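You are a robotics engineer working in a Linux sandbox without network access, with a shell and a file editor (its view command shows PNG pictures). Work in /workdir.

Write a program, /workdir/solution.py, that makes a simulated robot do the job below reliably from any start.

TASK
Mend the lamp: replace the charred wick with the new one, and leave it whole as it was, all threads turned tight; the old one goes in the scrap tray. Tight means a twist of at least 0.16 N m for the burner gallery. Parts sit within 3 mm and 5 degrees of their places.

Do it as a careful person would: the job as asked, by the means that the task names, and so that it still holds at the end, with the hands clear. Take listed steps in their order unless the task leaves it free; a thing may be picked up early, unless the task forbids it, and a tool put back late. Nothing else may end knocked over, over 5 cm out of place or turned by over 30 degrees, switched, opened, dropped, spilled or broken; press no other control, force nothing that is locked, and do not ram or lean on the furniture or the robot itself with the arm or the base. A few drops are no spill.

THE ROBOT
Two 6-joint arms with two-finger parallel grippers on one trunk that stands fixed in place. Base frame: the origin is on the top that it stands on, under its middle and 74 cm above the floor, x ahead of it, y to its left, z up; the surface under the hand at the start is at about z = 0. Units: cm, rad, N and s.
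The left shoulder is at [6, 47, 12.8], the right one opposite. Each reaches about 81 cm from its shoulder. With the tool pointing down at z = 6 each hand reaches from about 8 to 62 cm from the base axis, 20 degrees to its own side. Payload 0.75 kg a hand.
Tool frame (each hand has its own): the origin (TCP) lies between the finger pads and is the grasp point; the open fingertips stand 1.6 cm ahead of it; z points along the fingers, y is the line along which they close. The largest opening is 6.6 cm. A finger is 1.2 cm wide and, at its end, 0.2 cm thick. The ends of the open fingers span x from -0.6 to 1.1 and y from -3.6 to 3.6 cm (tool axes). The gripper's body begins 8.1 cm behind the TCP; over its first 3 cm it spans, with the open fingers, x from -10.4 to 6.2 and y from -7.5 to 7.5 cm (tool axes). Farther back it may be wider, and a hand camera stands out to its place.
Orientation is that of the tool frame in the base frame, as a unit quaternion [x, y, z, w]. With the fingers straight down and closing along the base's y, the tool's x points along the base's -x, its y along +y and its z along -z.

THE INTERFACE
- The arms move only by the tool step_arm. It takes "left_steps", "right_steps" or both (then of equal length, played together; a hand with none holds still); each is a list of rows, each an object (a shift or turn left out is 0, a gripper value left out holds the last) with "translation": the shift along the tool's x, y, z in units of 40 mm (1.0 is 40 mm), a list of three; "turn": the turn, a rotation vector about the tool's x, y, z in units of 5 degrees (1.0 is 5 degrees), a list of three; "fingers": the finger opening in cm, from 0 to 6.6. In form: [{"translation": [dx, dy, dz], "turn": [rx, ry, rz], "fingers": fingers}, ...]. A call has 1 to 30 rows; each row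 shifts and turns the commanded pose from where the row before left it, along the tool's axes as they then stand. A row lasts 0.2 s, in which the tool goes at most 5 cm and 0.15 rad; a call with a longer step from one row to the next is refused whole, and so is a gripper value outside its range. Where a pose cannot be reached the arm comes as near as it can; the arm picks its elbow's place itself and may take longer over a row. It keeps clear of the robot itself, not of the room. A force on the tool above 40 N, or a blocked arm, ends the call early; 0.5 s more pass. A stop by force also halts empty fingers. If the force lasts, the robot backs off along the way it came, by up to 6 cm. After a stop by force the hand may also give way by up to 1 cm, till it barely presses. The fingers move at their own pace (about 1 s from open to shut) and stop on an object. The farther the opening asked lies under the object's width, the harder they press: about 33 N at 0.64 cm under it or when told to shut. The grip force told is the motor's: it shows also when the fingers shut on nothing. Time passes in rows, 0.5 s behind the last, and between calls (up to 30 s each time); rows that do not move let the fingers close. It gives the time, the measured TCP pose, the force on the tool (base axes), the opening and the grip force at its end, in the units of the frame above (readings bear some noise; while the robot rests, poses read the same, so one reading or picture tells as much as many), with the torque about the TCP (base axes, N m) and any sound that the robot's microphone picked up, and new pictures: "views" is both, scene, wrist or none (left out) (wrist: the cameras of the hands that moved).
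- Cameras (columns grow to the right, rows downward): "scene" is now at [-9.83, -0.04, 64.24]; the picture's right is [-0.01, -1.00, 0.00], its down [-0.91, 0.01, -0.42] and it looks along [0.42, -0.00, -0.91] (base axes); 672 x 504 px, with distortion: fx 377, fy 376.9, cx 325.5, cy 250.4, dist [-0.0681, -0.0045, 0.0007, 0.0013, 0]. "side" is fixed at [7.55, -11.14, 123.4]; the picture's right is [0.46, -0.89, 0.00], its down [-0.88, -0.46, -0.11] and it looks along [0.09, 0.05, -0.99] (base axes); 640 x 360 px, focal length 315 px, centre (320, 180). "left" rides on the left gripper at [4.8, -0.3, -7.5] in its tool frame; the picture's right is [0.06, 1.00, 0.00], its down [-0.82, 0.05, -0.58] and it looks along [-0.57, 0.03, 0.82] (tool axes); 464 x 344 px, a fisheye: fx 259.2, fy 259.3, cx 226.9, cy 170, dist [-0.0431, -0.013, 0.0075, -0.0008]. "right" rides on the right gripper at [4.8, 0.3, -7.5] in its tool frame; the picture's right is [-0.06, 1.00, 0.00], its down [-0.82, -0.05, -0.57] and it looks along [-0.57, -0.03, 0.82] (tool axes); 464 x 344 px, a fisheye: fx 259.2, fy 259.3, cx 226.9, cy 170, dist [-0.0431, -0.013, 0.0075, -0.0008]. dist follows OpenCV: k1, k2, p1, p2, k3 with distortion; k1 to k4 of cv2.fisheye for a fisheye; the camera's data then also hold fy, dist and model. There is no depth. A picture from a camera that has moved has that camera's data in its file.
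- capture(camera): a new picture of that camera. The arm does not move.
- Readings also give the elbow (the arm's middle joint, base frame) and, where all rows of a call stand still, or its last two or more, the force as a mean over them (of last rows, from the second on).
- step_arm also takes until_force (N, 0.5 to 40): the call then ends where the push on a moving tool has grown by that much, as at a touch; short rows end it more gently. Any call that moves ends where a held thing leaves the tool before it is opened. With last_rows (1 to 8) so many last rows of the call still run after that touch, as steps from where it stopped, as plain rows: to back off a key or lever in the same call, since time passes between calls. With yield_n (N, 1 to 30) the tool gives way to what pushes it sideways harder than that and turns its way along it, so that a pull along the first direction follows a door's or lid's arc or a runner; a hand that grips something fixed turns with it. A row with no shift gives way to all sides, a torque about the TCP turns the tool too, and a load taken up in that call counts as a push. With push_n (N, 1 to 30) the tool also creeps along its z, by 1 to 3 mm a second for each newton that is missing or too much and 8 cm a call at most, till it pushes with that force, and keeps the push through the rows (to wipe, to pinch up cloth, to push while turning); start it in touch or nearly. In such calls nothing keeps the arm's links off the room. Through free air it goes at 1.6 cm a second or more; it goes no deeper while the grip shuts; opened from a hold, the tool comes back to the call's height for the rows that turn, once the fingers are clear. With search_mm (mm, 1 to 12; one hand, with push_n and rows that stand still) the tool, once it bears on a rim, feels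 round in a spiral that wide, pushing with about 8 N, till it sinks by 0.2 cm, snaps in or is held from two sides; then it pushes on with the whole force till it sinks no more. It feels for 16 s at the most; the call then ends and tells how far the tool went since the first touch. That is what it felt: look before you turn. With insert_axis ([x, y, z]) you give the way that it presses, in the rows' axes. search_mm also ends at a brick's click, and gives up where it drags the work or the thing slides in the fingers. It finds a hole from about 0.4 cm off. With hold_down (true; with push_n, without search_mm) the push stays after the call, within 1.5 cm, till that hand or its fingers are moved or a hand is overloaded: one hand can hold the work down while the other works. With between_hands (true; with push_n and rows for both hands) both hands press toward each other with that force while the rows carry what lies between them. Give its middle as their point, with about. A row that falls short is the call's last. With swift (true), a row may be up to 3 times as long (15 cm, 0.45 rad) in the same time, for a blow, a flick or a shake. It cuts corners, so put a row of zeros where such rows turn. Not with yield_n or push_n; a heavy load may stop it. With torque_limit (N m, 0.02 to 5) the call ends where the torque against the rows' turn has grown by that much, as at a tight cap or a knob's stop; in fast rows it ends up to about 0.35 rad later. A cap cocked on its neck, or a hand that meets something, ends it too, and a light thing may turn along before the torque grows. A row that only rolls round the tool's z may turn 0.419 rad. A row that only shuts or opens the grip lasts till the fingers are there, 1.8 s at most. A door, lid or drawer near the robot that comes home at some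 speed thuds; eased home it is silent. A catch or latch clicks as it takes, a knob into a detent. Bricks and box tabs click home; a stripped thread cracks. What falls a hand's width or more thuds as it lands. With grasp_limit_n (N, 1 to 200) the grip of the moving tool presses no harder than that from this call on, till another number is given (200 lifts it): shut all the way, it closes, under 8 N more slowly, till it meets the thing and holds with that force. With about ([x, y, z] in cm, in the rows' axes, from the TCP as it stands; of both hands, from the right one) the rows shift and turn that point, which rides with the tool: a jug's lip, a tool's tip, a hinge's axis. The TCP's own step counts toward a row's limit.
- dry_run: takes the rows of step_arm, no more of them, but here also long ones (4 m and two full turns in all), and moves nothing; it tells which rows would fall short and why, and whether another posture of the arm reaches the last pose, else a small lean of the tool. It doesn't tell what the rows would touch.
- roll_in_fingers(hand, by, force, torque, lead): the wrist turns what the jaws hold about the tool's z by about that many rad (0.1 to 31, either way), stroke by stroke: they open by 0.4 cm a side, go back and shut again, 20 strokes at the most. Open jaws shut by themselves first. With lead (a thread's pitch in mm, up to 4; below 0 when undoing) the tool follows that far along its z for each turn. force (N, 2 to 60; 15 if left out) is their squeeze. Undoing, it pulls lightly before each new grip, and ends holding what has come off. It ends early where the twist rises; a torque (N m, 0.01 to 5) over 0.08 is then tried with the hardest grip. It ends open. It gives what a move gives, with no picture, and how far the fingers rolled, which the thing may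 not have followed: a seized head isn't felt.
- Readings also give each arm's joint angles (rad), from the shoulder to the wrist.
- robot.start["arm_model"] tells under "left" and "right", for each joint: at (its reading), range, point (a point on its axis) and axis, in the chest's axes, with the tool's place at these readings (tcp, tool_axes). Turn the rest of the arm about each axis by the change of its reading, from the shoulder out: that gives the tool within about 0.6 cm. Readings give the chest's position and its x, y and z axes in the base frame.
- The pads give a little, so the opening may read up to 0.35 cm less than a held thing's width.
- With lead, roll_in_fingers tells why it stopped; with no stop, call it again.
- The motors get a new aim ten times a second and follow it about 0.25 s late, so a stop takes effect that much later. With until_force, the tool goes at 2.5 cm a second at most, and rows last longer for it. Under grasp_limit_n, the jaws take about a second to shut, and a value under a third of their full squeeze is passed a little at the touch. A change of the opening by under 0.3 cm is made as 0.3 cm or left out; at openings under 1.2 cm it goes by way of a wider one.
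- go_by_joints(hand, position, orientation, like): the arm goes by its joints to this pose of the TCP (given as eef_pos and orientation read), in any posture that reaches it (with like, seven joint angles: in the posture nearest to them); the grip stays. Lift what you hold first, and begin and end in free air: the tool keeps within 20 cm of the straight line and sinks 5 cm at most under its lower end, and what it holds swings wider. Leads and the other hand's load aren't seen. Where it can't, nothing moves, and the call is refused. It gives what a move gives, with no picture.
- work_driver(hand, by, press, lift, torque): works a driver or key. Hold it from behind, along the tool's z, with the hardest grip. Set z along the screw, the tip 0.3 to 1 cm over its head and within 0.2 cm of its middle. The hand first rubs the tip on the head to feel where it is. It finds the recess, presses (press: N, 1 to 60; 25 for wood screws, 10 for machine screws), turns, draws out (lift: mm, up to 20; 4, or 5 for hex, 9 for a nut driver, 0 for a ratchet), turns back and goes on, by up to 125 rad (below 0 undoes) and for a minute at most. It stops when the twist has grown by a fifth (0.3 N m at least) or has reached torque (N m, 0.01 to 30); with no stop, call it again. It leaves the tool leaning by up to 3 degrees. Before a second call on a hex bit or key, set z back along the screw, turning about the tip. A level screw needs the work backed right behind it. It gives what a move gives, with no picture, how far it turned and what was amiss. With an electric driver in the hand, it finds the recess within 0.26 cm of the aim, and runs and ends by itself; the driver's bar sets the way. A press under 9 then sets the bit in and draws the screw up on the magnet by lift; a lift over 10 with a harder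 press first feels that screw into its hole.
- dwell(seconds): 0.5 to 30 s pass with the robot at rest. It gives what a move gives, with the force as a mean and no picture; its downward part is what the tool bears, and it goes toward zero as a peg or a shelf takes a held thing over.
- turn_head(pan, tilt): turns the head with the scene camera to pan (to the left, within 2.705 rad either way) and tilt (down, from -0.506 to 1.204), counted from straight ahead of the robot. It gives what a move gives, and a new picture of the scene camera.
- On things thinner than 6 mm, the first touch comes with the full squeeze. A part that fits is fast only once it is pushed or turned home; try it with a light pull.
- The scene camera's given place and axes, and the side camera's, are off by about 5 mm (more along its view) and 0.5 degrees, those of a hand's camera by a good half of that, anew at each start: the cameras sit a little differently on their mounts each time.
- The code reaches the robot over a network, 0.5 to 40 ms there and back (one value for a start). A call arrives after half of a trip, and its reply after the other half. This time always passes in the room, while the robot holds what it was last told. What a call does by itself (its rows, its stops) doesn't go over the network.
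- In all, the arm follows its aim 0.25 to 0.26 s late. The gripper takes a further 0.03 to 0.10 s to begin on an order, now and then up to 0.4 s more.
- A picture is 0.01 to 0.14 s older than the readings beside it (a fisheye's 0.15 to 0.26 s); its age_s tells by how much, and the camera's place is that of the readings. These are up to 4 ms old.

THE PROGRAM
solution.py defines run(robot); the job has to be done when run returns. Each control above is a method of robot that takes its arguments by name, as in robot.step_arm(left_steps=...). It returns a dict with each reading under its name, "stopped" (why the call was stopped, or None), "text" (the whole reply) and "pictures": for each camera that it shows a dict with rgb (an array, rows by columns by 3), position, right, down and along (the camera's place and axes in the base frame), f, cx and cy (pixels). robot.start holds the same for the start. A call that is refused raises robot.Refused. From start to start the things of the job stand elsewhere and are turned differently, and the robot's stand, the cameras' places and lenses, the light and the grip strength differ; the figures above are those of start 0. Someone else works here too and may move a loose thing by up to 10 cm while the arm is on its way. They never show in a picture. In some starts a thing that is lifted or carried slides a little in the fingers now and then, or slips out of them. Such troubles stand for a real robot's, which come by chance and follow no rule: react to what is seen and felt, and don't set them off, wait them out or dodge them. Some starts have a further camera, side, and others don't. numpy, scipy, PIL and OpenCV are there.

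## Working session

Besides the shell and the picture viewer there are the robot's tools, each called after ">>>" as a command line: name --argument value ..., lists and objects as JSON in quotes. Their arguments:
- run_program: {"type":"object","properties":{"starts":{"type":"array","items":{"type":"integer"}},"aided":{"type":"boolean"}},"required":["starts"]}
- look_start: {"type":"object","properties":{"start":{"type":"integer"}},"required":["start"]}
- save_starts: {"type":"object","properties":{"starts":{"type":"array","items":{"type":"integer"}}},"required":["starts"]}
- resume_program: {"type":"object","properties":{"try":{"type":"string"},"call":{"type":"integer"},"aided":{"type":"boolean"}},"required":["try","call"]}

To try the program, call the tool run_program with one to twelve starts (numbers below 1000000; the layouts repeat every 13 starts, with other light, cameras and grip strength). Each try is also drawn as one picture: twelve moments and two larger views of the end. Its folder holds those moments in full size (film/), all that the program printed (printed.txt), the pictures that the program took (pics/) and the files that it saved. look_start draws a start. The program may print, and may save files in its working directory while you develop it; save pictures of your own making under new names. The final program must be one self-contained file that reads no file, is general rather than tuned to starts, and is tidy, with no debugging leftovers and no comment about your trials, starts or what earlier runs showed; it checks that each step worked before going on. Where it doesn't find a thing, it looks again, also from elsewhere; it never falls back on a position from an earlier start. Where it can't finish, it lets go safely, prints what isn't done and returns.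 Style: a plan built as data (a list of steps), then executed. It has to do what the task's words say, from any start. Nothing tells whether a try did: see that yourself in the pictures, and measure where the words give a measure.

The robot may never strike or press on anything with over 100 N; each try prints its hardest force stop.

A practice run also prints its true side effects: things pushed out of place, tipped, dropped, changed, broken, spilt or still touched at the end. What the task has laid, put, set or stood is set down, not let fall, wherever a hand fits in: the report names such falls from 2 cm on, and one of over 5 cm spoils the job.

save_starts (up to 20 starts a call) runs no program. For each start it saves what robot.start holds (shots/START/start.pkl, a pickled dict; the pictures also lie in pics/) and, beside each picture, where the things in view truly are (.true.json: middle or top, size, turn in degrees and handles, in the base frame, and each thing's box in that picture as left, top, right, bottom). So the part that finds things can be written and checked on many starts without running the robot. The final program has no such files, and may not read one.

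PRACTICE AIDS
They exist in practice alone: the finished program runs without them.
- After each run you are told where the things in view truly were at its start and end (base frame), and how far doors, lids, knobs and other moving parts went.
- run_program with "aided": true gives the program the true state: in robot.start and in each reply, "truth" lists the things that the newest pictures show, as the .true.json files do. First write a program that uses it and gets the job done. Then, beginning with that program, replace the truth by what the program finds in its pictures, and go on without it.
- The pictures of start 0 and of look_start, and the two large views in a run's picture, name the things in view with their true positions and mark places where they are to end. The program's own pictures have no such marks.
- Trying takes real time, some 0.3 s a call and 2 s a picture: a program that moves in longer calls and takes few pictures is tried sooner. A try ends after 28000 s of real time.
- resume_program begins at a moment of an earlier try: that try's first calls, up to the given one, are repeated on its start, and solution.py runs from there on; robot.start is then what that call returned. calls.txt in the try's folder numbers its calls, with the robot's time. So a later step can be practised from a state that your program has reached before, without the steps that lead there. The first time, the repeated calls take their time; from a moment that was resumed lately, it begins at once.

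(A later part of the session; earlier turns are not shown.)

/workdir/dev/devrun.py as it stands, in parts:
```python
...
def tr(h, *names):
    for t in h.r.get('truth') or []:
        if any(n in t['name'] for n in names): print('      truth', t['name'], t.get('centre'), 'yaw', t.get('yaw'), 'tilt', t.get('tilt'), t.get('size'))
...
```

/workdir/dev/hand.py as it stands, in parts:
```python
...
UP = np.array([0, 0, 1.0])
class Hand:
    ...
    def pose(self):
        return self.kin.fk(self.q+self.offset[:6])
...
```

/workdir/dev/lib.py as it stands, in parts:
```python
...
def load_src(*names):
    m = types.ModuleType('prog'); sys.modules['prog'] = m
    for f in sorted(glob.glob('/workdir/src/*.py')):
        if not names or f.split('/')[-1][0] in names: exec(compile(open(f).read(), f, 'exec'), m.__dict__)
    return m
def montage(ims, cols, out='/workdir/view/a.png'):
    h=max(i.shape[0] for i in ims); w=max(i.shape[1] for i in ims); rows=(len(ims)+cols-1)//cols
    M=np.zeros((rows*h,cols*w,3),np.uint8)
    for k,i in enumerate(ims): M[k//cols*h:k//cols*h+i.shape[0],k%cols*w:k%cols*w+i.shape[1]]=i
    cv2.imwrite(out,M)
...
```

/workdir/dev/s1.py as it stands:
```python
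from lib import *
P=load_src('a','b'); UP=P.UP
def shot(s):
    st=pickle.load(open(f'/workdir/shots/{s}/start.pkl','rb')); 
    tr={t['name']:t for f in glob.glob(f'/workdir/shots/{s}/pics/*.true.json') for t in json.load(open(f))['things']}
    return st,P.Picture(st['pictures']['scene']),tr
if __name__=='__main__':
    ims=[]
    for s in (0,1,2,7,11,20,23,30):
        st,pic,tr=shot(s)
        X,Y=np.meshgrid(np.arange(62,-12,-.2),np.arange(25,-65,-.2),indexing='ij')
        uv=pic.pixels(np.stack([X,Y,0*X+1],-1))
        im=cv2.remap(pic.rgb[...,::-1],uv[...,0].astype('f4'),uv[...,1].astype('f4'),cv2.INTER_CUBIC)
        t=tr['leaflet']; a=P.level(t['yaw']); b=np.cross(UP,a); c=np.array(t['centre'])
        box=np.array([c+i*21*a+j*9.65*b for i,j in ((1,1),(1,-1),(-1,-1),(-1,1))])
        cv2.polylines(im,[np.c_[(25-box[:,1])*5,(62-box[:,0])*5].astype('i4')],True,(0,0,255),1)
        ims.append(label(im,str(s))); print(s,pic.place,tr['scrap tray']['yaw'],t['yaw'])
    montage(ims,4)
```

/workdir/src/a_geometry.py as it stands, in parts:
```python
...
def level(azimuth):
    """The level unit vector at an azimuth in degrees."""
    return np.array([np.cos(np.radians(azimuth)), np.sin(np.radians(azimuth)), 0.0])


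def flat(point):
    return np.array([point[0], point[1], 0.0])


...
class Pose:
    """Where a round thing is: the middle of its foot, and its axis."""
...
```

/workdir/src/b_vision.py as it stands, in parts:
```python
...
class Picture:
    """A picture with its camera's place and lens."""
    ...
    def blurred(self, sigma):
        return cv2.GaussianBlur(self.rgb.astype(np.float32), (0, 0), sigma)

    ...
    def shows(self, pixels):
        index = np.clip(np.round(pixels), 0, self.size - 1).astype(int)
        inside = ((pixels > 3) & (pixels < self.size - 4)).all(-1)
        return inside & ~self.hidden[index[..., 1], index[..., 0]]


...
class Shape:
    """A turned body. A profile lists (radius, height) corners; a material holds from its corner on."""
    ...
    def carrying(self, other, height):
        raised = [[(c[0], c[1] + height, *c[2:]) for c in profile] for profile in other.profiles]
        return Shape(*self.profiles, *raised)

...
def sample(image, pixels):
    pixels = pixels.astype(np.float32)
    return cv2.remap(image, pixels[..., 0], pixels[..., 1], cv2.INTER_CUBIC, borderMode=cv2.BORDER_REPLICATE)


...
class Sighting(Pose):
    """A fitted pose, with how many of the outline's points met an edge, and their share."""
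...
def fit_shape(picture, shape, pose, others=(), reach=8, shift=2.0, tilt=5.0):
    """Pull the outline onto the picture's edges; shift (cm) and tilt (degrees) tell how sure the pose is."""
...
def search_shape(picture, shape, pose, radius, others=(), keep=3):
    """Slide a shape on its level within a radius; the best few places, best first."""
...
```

View /workdir/view/a.png

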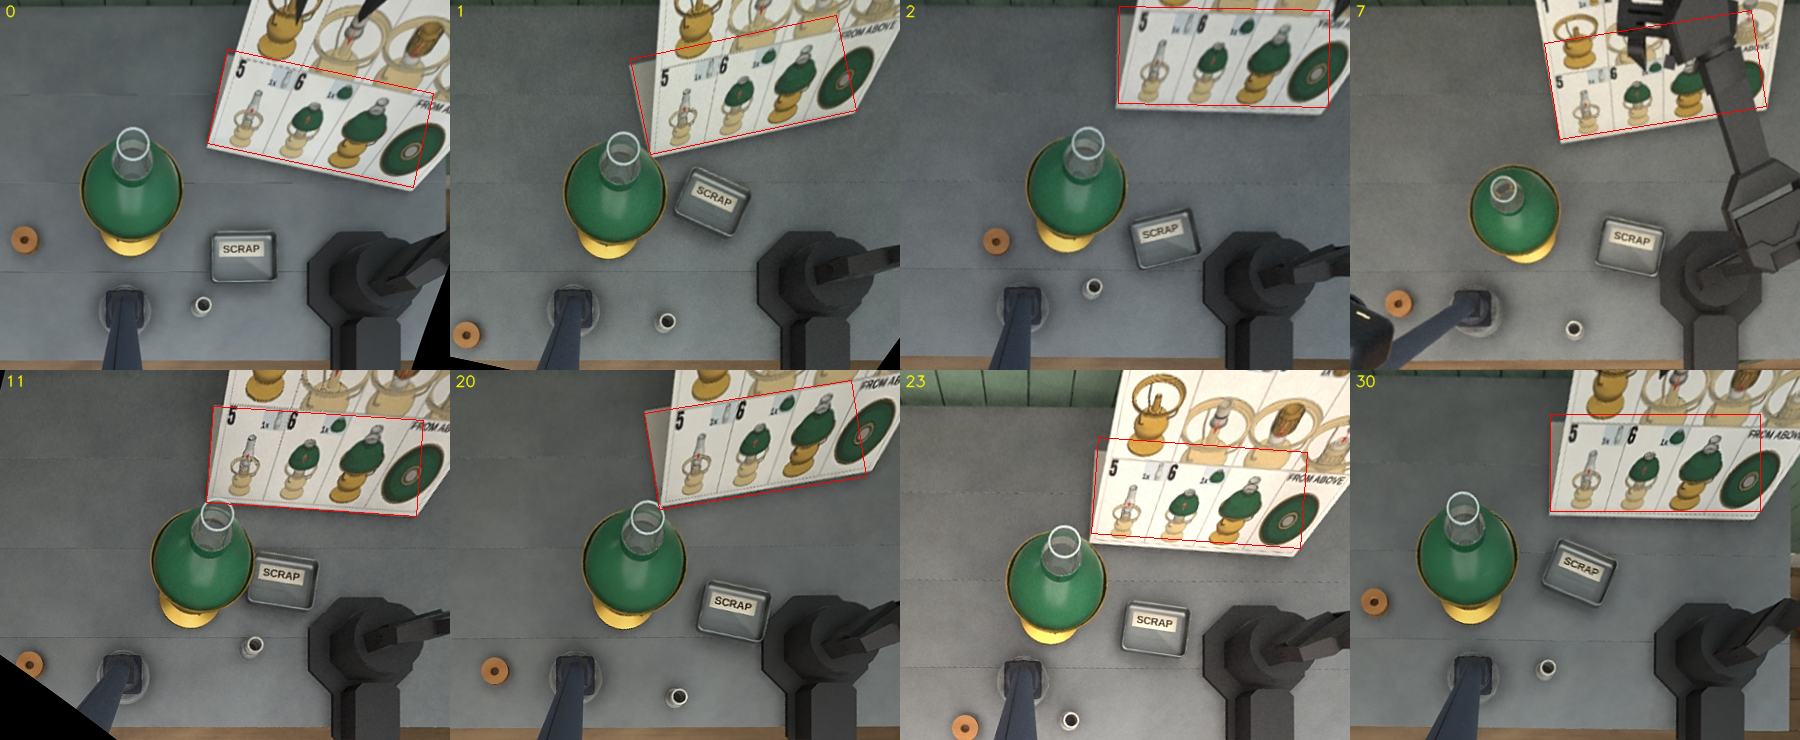

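```bash
cd /workdir/src; cat >> b_vision.py <<'E'
def sight(picture, shape, pose, radius, others=(), rises=(0.0,), tilt=5.0):
    """The best fit of a shape within a radius of a pose, at any of the given rises."""
    places = [place for rise in rises
              for place in search_shape(picture, shape, Pose(pose.foot + rise * UP, pose.axis), radius, others)]
    reach = int(np.clip(shape.radius * picture.focal[0] / norm(pose.at(shape.height) - picture.place) / 6, 3, 12))
    fits = [fit_shape(picture, shape, place, others, reach, 0.3 + max(rises), tilt)
            for _, place in sorted(places, key=lambda item: -item[0])[:4]]
    return max(fits, key=lambda fit: fit.share * fit.count ** 0.3, default=Sighting(pose.foot, pose.axis))


def top_view(picture, centre, half, height, cell):
    """The picture laid on a level: colours (rows along x), where they are valid, and the places of the cells."""
    ticks = np.arange(-half, half + cell / 2, cell)
    places = flat(centre) + np.stack(np.meshgrid(ticks, ticks, [height], indexing='ij'), -1)[:, :, 0]
    pixels = picture.pixels(places)
    return np.maximum(sample(picture.blurred(0.6), pixels), 0), picture.shows(pixels), places


def find_pattern(picture, patches, centre, radius, height, yaws, cell):
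    """Correlate a flat pattern of (x0, x1, y0, y1, brightness) patches with the picture: (score, place, yaw)."""
    half = max(np.hypot(max(map(abs, p[:2])), max(map(abs, p[2:4]))) for p in patches) // cell * cell
    colours, valid, places = top_view(picture, centre, radius + half, height, cell)
    valid = valid.astype(np.float32)
    light = np.log(colours.min(2) + 20) * valid
    near = norm(places - centre, axis=2) <= radius
    x, y = np.meshgrid(*[np.arange(-half, half + cell / 2, cell)] * 2, indexing='ij')
    best = (0.0, centre, 0.0)
    for yaw in yaws:
        c, s = level(yaw)[:2]
        u, v = c * x + s * y, c * y - s * x
        pattern, mask = np.zeros(x.shape, np.float32), np.zeros(x.shape, np.float32)
        for x0, x1, y0, y1, brightness in patches:
            inside = (u > x0) & (u < x1) & (v > y0) & (v < y1)
            pattern[inside], mask[inside] = brightness, 1
        n, p, pp, i, ii, ip = (cv2.filter2D(image, -1, kernel, borderType=cv2.BORDER_CONSTANT) for image, kernel in (
            (valid, mask), (valid, pattern), (valid, pattern ** 2), (light, mask), (light ** 2, mask), (light, pattern)))
        n = np.maximum(n, 1)
        spread = (np.abs(pp - p * p / n) + 0.1 * mask.sum() * pattern[mask > 0].var()) * (np.abs(ii - i * i / n) + 0.01 * n)
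        scores = (ip - i * p / n) / np.sqrt(spread) * np.sqrt(n / mask.sum()) * near
        if scores.max() > best[0]:
            best = (scores.max(), flat(places.reshape(-1, 3)[scores.argmax()]), yaw)
    return best


def find_bench(picture, centre):
    """The outline of the bench top: the hull of what has the colour that prevails round the centre."""
    colours, valid, places = top_view(picture, centre, 70, 0.0, 1.0)
    total = colours.sum(2) + 1
    hue, near = colours / total[..., None], valid & (norm(places - centre, axis=2) < 25)
    alike = (norm(hue - np.median(hue[near], 0), axis=2) < 0.03) & (np.abs(np.log(total / np.median(total[near]))) < 0.5)
    alike = cv2.morphologyEx((alike & valid).astype(np.uint8), cv2.MORPH_OPEN, np.ones((3, 3), np.uint8))
    labels = cv2.connectedComponents(alike)[1]
    sizes = np.bincount(labels[near], minlength=labels.max() + 1)
    sizes[0] = 0
    return cv2.convexHull(places[sizes[labels] > 0.1 * sizes.max()][:, :2].astype(np.float32))


E
cat > c_things.py <<'E'
# ---------------------------------------------------------------- the things of the job

BASE = Shape(
    [(0, 0, 'vague'), (6.11, 0), (6.2, 0.53, 'brass'), (2.2, 2.4), (2.2, 3.2), (4.02, 3.68), (4.88, 4.61),
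     (5.43, 5.66), (5.52, 6.4), (4.69, 8.12), (4.07, 8.59), (2.9, 9.1), (2.0, 9.3, 'vague'), (2.05, 10.4),
     (1.03, 10.4, 'brass'), (1.05, 12.98), (0.96, 13.78, 'gilt'), (0.74, 13.78, 'dark'), (0.74, 10.5), (0, 10.5)],
    [(6.86, 13.06, 'brass'), (7.97, 12.93), (8.25, 14.0), (7.8, 13.23), (6.85, 13.1)])
HOLDER = Shape([(0, 0, 'vague'), (2.6, 0, 'brass'), (2.6, 1.6), (0.75, 1.6, 'plain'), (0, 1.6)])
TRAY_PATTERN = [(-8, 8, -6.5, 6.5, 0.0), (-6.7, 6.7, -5.2, 5.2, -0.3), (-5.6, 5.6, -4.1, 4.1, 0.0),
                (-4.5, 4.5, 0.0, 3.2, 1.0), (-3.5, 3.5, 1.0, 2.2, 0.4)]
LEAFLET_PATTERN = [(-25, 21, -3.5, 0, 0.0), (-25, -21.5, 0, 2, 0.0), (-21, 21, 0, 2, 1.0)]
LEAFLET_WIDTH, LEAFLET_HEIGHT, LEAFLET_RIDGE, LEAFLET_DEPTH = 42.0, 26.5, 13.4, 19.3
TRAY_FLOOR = 0.4


@dataclass(eq=False)
class Part:
    name: str
    shape: Shape
    home: float       # height of its foot on the lamp
    entry: float      # height of its foot where it first meets the lamp
    grip: float       # height above its foot at which it is taken
    bite: tuple       # the point of the tool that goes there
    width: float      # what the jaws read on it
    squeeze: float    # N
    leans: tuple      # leans of the tool that suit it, best first


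SHADE = Part('shade', Shape(
    [(7.5, 0, 'green'), (7.35, 1.7), (6.75, 3.2), (5.75, 4.62), (4.3, 5.8), (2.92, 6.6), (2.95, 8.2),
     (2.73, 8.2, 'white'), (2.7, 6.7, 'vague'), (5.6, 4.5), (7.3, 0)]),
    home=13.2, entry=24.7, grip=7.7, bite=(0.3, 0, 1.0), width=5.85, squeeze=20, leans=(25, 32, 40))
CHIMNEY = Part('chimney', Shape(
    [(2.5, 0, 'mirror'), (2.64, 1.43), (2.95, 4.65), (2.49, 6.95), (2.06, 9.19), (2.02, 13.34, 'white'),
     (2.06, 13.5), (1.83, 13.5), (1.86, 13.32)]),
    home=11.2, entry=15.5, grip=11.8, bite=(0.3, 0, 0.5), width=4.0, squeeze=12, leans=(20, 28, 36))
SPREADER = Part('flame spreader', Shape(
    [(0, 0, 'vague'), (0.68, 0), (0.7, 2.2), (1.77, 2.22, 'mirror'), (1.78, 3.1, 'bevel'), (1.64, 3.3, 'mirror'),
     (0, 3.3)]),
    home=12.2, entry=13.8, grip=2.8, bite=(0.35, 0, 0.7), width=3.45, squeeze=200, leans=(15, 22, 30))
GALLERY = Part('burner gallery', Shape(
    [(2.1, 0, 'vague'), (2.74, 0, 'brass'), (2.7, 1.7), (2.89, 3.37), (2.6, 1.7), (2.0, 1.7), (2.0, 4.0, 'gilt'),
     (1.67, 4.0, 'dark'), (1.67, 2.0, 'vague'), (1.67, 1.0), (2.1, 1.0), (2.1, 0)]),
    home=9.2, entry=14.0, grip=2.5, bite=(0, 0, 0), width=5.45, squeeze=200, leans=(0,))
OLD_WICK = Part('charred wick', Shape(
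    [(1.14, 0, 'vague'), (1.9, 0), (1.9, 0.2), (1.5, 0.2), (1.5, 1.2, 'dark'), (1.5, 3.6), (1.14, 3.6), (1.14, 2.4, 'vague'),
     (1.14, 0)]),
    home=10.4, entry=13.8, grip=2.8, bite=(0.35, 0, 0.7), width=2.98, squeeze=10, leans=(10, 20))
NEW_WICK = Part('new wick', Shape(
    [(1.14, 0, 'vague'), (1.9, 0), (1.9, 0.2), (1.5, 0.2, 'plain'), (1.5, 1.7, 'blue'), (1.48, 1.92, 'plain'),
     (1.5, 3.6, 'white'), (1.14, 3.6, 'dark'), (1.14, 1.0, 'vague'), (1.14, 0)]),
    home=10.4, entry=13.8, grip=2.8, bite=(0.35, 0, 0.7), width=2.98, squeeze=10, leans=(10, 20, 30))
WHOLE_LAMP = BASE.carrying(SHADE.shape, SHADE.home).carrying(CHIMNEY.shape, CHIMNEY.home)

THREAD_PITCH, THREAD_TURNS = 0.2, 3
TIGHT = 0.30          # N m above the running twist; the job asks for 0.16


E
cd ../dev; cat > s2.py <<'E'
from lib import *
import time
P=load_src('a','b','c'); UP=P.UP
from s1 import shot
C=np.array([20.,-10,0])
for s in eval(sys.argv[1]):
    st=pickle.load(open(f'/workdir/shots/{s}/start.pkl','rb')); tr=shot(s)[2]; pic=P.Picture(st['pictures']['scene']); t0=time.time()
    l=P.sight(pic,P.WHOLE_LAMP,P.Pose(C,UP),30,tilt=.3); t1=time.time()
    oth=[(P.WHOLE_LAMP,l)]
    w=P.search_shape(pic,P.NEW_WICK.shape,P.Pose(C,UP),42,oth); t2=time.time()
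    h=P.search_shape(pic,P.HOLDER,P.Pose(l.foot+[0,15,0],UP),30,oth); t3=time.time()
    y=P.find_pattern(pic,P.TRAY_PATTERN,C,40,.6,range(0,360,8),.4); t4=time.time()
    f=P.find_pattern(pic,P.LEAFLET_PATTERN,C,55,0,range(-150,-29,3),.7); t5=time.time()
    e=lambda p,n: (p-np.array(tr[n]['centre']))[:2] if n in tr else None
    T=tr['leaflet']; fr=P.flat(T['centre'])-9.65*P.level(T['yaw']+90)
    wf=[P.fit_shape(pic,P.NEW_WICK.shape,p,oth,3,.3,.3) for _,p in w]
    print(s,'lamp',e(l.at(14),'lamp base'),round(l.share,2),'wick',e(w[0][1].foot,'new wick'),np.round([a for a,_ in w],2),np.round([a.share for a in wf],2),'holder',e(h[0][1].foot,'wooden holder'),np.round([a for a,_ in h],2),'tray',e(y[1],'scrap tray'),round(float(y[0]),2),(y[2]-tr['scrap tray']['yaw']+180)%360-180,'leaf',(f[1]-fr)[:2],round(float(f[0]),2),f[2]-T['yaw'],np.round(np.diff([t0,t1,t2,t3,t4,t5]),1))
E
python3 s2.py "range(0,14)"
```

```text
0 lamp [-0.72  0.21] 0.94 wick [-0.64  0.01] [0.86 0.41 0.37] [0.85 0.44 0.44] holder None [0.99 0.52 0.48] tray [-0.1 -0.1] 0.61 1.0 leaf [-0.16 -0.61] 0.84 0.0 [1.8 3.  1.3 1.5 0.6]
1 lamp [-0.59  0.31] 0.91 wick [-0.5   0.25] [0.76 0.41 0.32] [0.84 0.4  0.48] holder None [1.   1.   0.24] tray [-0.   0.1] 0.59 2.0 leaf [ 0.14 -0.59] 0.81 0.0 [2.1 3.5 1.4 1.5 0.6]
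2 lamp [-0.01  0.36] 0.92 wick [0.01 0.56] [0.79 0.45 0.35] [0.88 0.33 0.41] holder None [0.94 0.32 0.21] tray [-0.   0.8] 0.66 -4.0 leaf [-0.35  0.53] 0.81 -2.0 [1.6 2.4 1.3 1.5 0.6]
3 lamp [ 0.62 -0.3 ] 0.93 wick [ 0.55 -0.33] [0.93 0.52 0.39] [0.91 0.   0.36] holder [ 0.48 -0.45] [0.99 0.51 0.49] tray [ 0.7 -0.2] 0.57 3.0 leaf [0.54 0.21] 0.77 0.0 [2.1 3.5 1.4 1.5 0.6]
4 lamp [-0.12 -0.43] 0.92 wick [-0.03 -0.43] [0.85 0.37 0.29] [0.91 0.31 0.  ] holder [-0.19 -0.44] [0.99 0.27 0.21] tray [ 0.4 -0.3] 0.57 -1.0 leaf [-0.15 -1.  ] 0.81 0.0 [1.7 2.6 1.3 1.5 0.6]
5 lamp [ 0.11 -0.3 ] 0.91 wick [ 0.03 -0.42] [0.93 0.66 0.41] [0.97 0.   0.4 ] holder [-0.04 -0.41] [0.97 0.31 0.23] tray [ 0.7 -0.5] 0.59 -3.0 leaf [ 0.1  -1.97] 0.75 1.0 [1.8 3.2 1.3 1.5 0.6]
6 lamp [-0.5  -0.09] 0.93 wick [-0.4 -0.2] [0.95 0.45 0.4 ] [1.   0.42 0.  ] holder [-0.33 -0.01] [0.97 0.59 0.45] tray [ 0.5 -0.2] 0.59 3.0 leaf [ 0.52 -1.76] 0.79 -1.0 [1.8 3.2 1.4 1.5 0.6]
7 lamp [-0.53 -0.31] 0.93 wick [-0.26 -0.31] [0.72 0.53 0.5 ] [0.88 0.33 0.53] holder None [1.   0.28 0.21] tray [ 0.3 -0.1] 0.55 -2.0 leaf [-47.97  28.61] 0.75 -9.0 [0.9 1.5 0.9 1.4 0.6]
8 lamp [-0.44  0.09] 0.91 wick [-0.69  0.46] [0.9  0.39 0.31] [0.94 0.38 0.  ] holder [-0.37  0.34] [1.   0.37 0.33] tray [-0.2  0.5] 0.59 -4.0 leaf [-0.3   2.49] 0.77 0.0 [1.8 3.2 1.3 1.4 0.6]
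9 lamp [0.21 0.73] 0.94 wick [0.37 0.71] [0.94 0.46 0.34] [1.   0.36 0.54] holder None [1.   0.53 0.42] tray [0.7 0.9] 0.57 1.0 leaf [0.6  0.88] 0.77 -1.0 [2.1 3.7 1.3 1.5 0.6]
10 lamp [0.48 0.47] 0.93 wick [0.51 0.37] [0.95 0.53 0.43] [1.   0.   0.38] holder None [1.   1.   0.15] tray [1.1 0.2] 0.56 2.0 leaf [ 0.93 -1.37] 0.79 1.0 [2.3 3.8 1.4 1.5 0.6]
11 lamp [0.2 0.2] 0.95 wick [24.47  5.81] [0.76 0.7  0.62] [0.   0.98 0.  ] holder None [1.   1.   0.25] tray [1.  0.3] 0.47 -5.0 leaf [-43.87  18.53] 0.76 4.0 [2.  3.2 1.3 1.5 0.6]
12 lamp [ 0.26 -0.44] 0.93 wick [ 0.49 -0.54] [0.79 0.53 0.32] [0.92 0.5  0.25] holder None [0.98 0.21 0.17] tray [ 0.9 -0.2] 0.67 0.0 leaf [ 0.78 -1.88] 0.77 1.0 [1.8 2.5 1.3 1.4 0.6]
13 lamp [-0.1  -0.29] 0.94 wick [ 0.08 -0.47] [0.85 0.46 0.43] [0.91 0.42 0.43] holder None [1.   0.28 0.24] tray [ 0.7 -0.5] 0.57 1.0 leaf [ 0.54 -1.31] 0.81 0.0 [1.6 2.6 1.3 1.5 0.6]
```

```bash
cd /workdir/dev; cat > s3.py <<'E'
from lib import *
P=load_src('a','b','c'); UP=P.UP
from s1 import shot
acc=[]
for s in range(33):
    st=pickle.load(open(f'/workdir/shots/{s}/start.pkl','rb')); tr=shot(s)[2]; pic=P.Picture(st['pictures']['scene'])
    w=tr['new wick']; f=P.sight(pic,P.NEW_WICK.shape,P.Pose(P.flat(w['centre']),UP),2,tilt=.3); d=P.flat(f.foot-w['centre'])
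    t=tr['scrap tray']; a=P.level(t['yaw']); b=np.cross(UP,a)
    U,V=np.meshgrid(np.arange(-9,9.01,.1),np.arange(-8,8.01,.1))
    X=P.flat(t['centre'])+d+U[...,None]*a+V[...,None]*b+.6*UP
    im=np.log(np.maximum(P.sample(pic.blurred(.6),pic.pixels(X)).min(2),0)+20); acc.append(im-np.median(im))
m=np.median(acc,0); print(np.round(m[::4,90-20],2)); print(np.round(m[80-15,::4],2)); print(np.round(m[80+15,::4],2))
montage([cv2.cvtColor(cv2.resize(np.clip(128+200*x,0,255).astype('u1'),None,fx=2,fy=2),cv2.COLOR_GRAY2BGR) for x in (m,acc[0],acc[7],acc[11])],4)
E
python3 s3.py
```

```text
[ 0.08  0.05  0.02 -0.02 -0.04 -0.09 -0.14 -0.18 -0.27 -0.12 -0.07 -0.05 -0.01  0.02  0.04  0.07  0.09  0.1   0.11  0.12  0.13  0.31  0.55  0.48  0.07 -0.   -0.08  0.4   0.46  0.22  0.22  0.26 -0.18
 -0.16 -0.09 -0.11 -0.1  -0.06 -0.03  0.    0.02]
[ 0.02  0.01 -0.04 -0.09 -0.16 -0.25 -0.33 -0.34 -0.06 -0.02  0.02  0.05  0.07  0.08  0.09  0.08  0.08  0.09  0.09  0.08  0.08  0.07  0.06  0.06  0.06  0.05  0.04  0.04  0.06  0.08  0.12  0.15  0.13
  0.12  0.1   0.08  0.06 -0.09 -0.42 -0.58 -0.22 -0.04 -0.02  0.    0.04  0.06]
[ 0.03 -0.01 -0.06 -0.12 -0.18 -0.26 -0.35 -0.4  -0.13 -0.01  0.09  0.27  0.49  0.45  0.14  0.12  0.02  0.24  0.05  0.17  0.22  0.11  0.39  0.24  0.26  0.1   0.27  0.17  0.2   0.04  0.48  0.48  0.47
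  0.45  0.17  0.07  0.02 -0.1  -0.37 -0.45 -0.12 -0.04 -0.04 -0.01  0.03  0.06]
```

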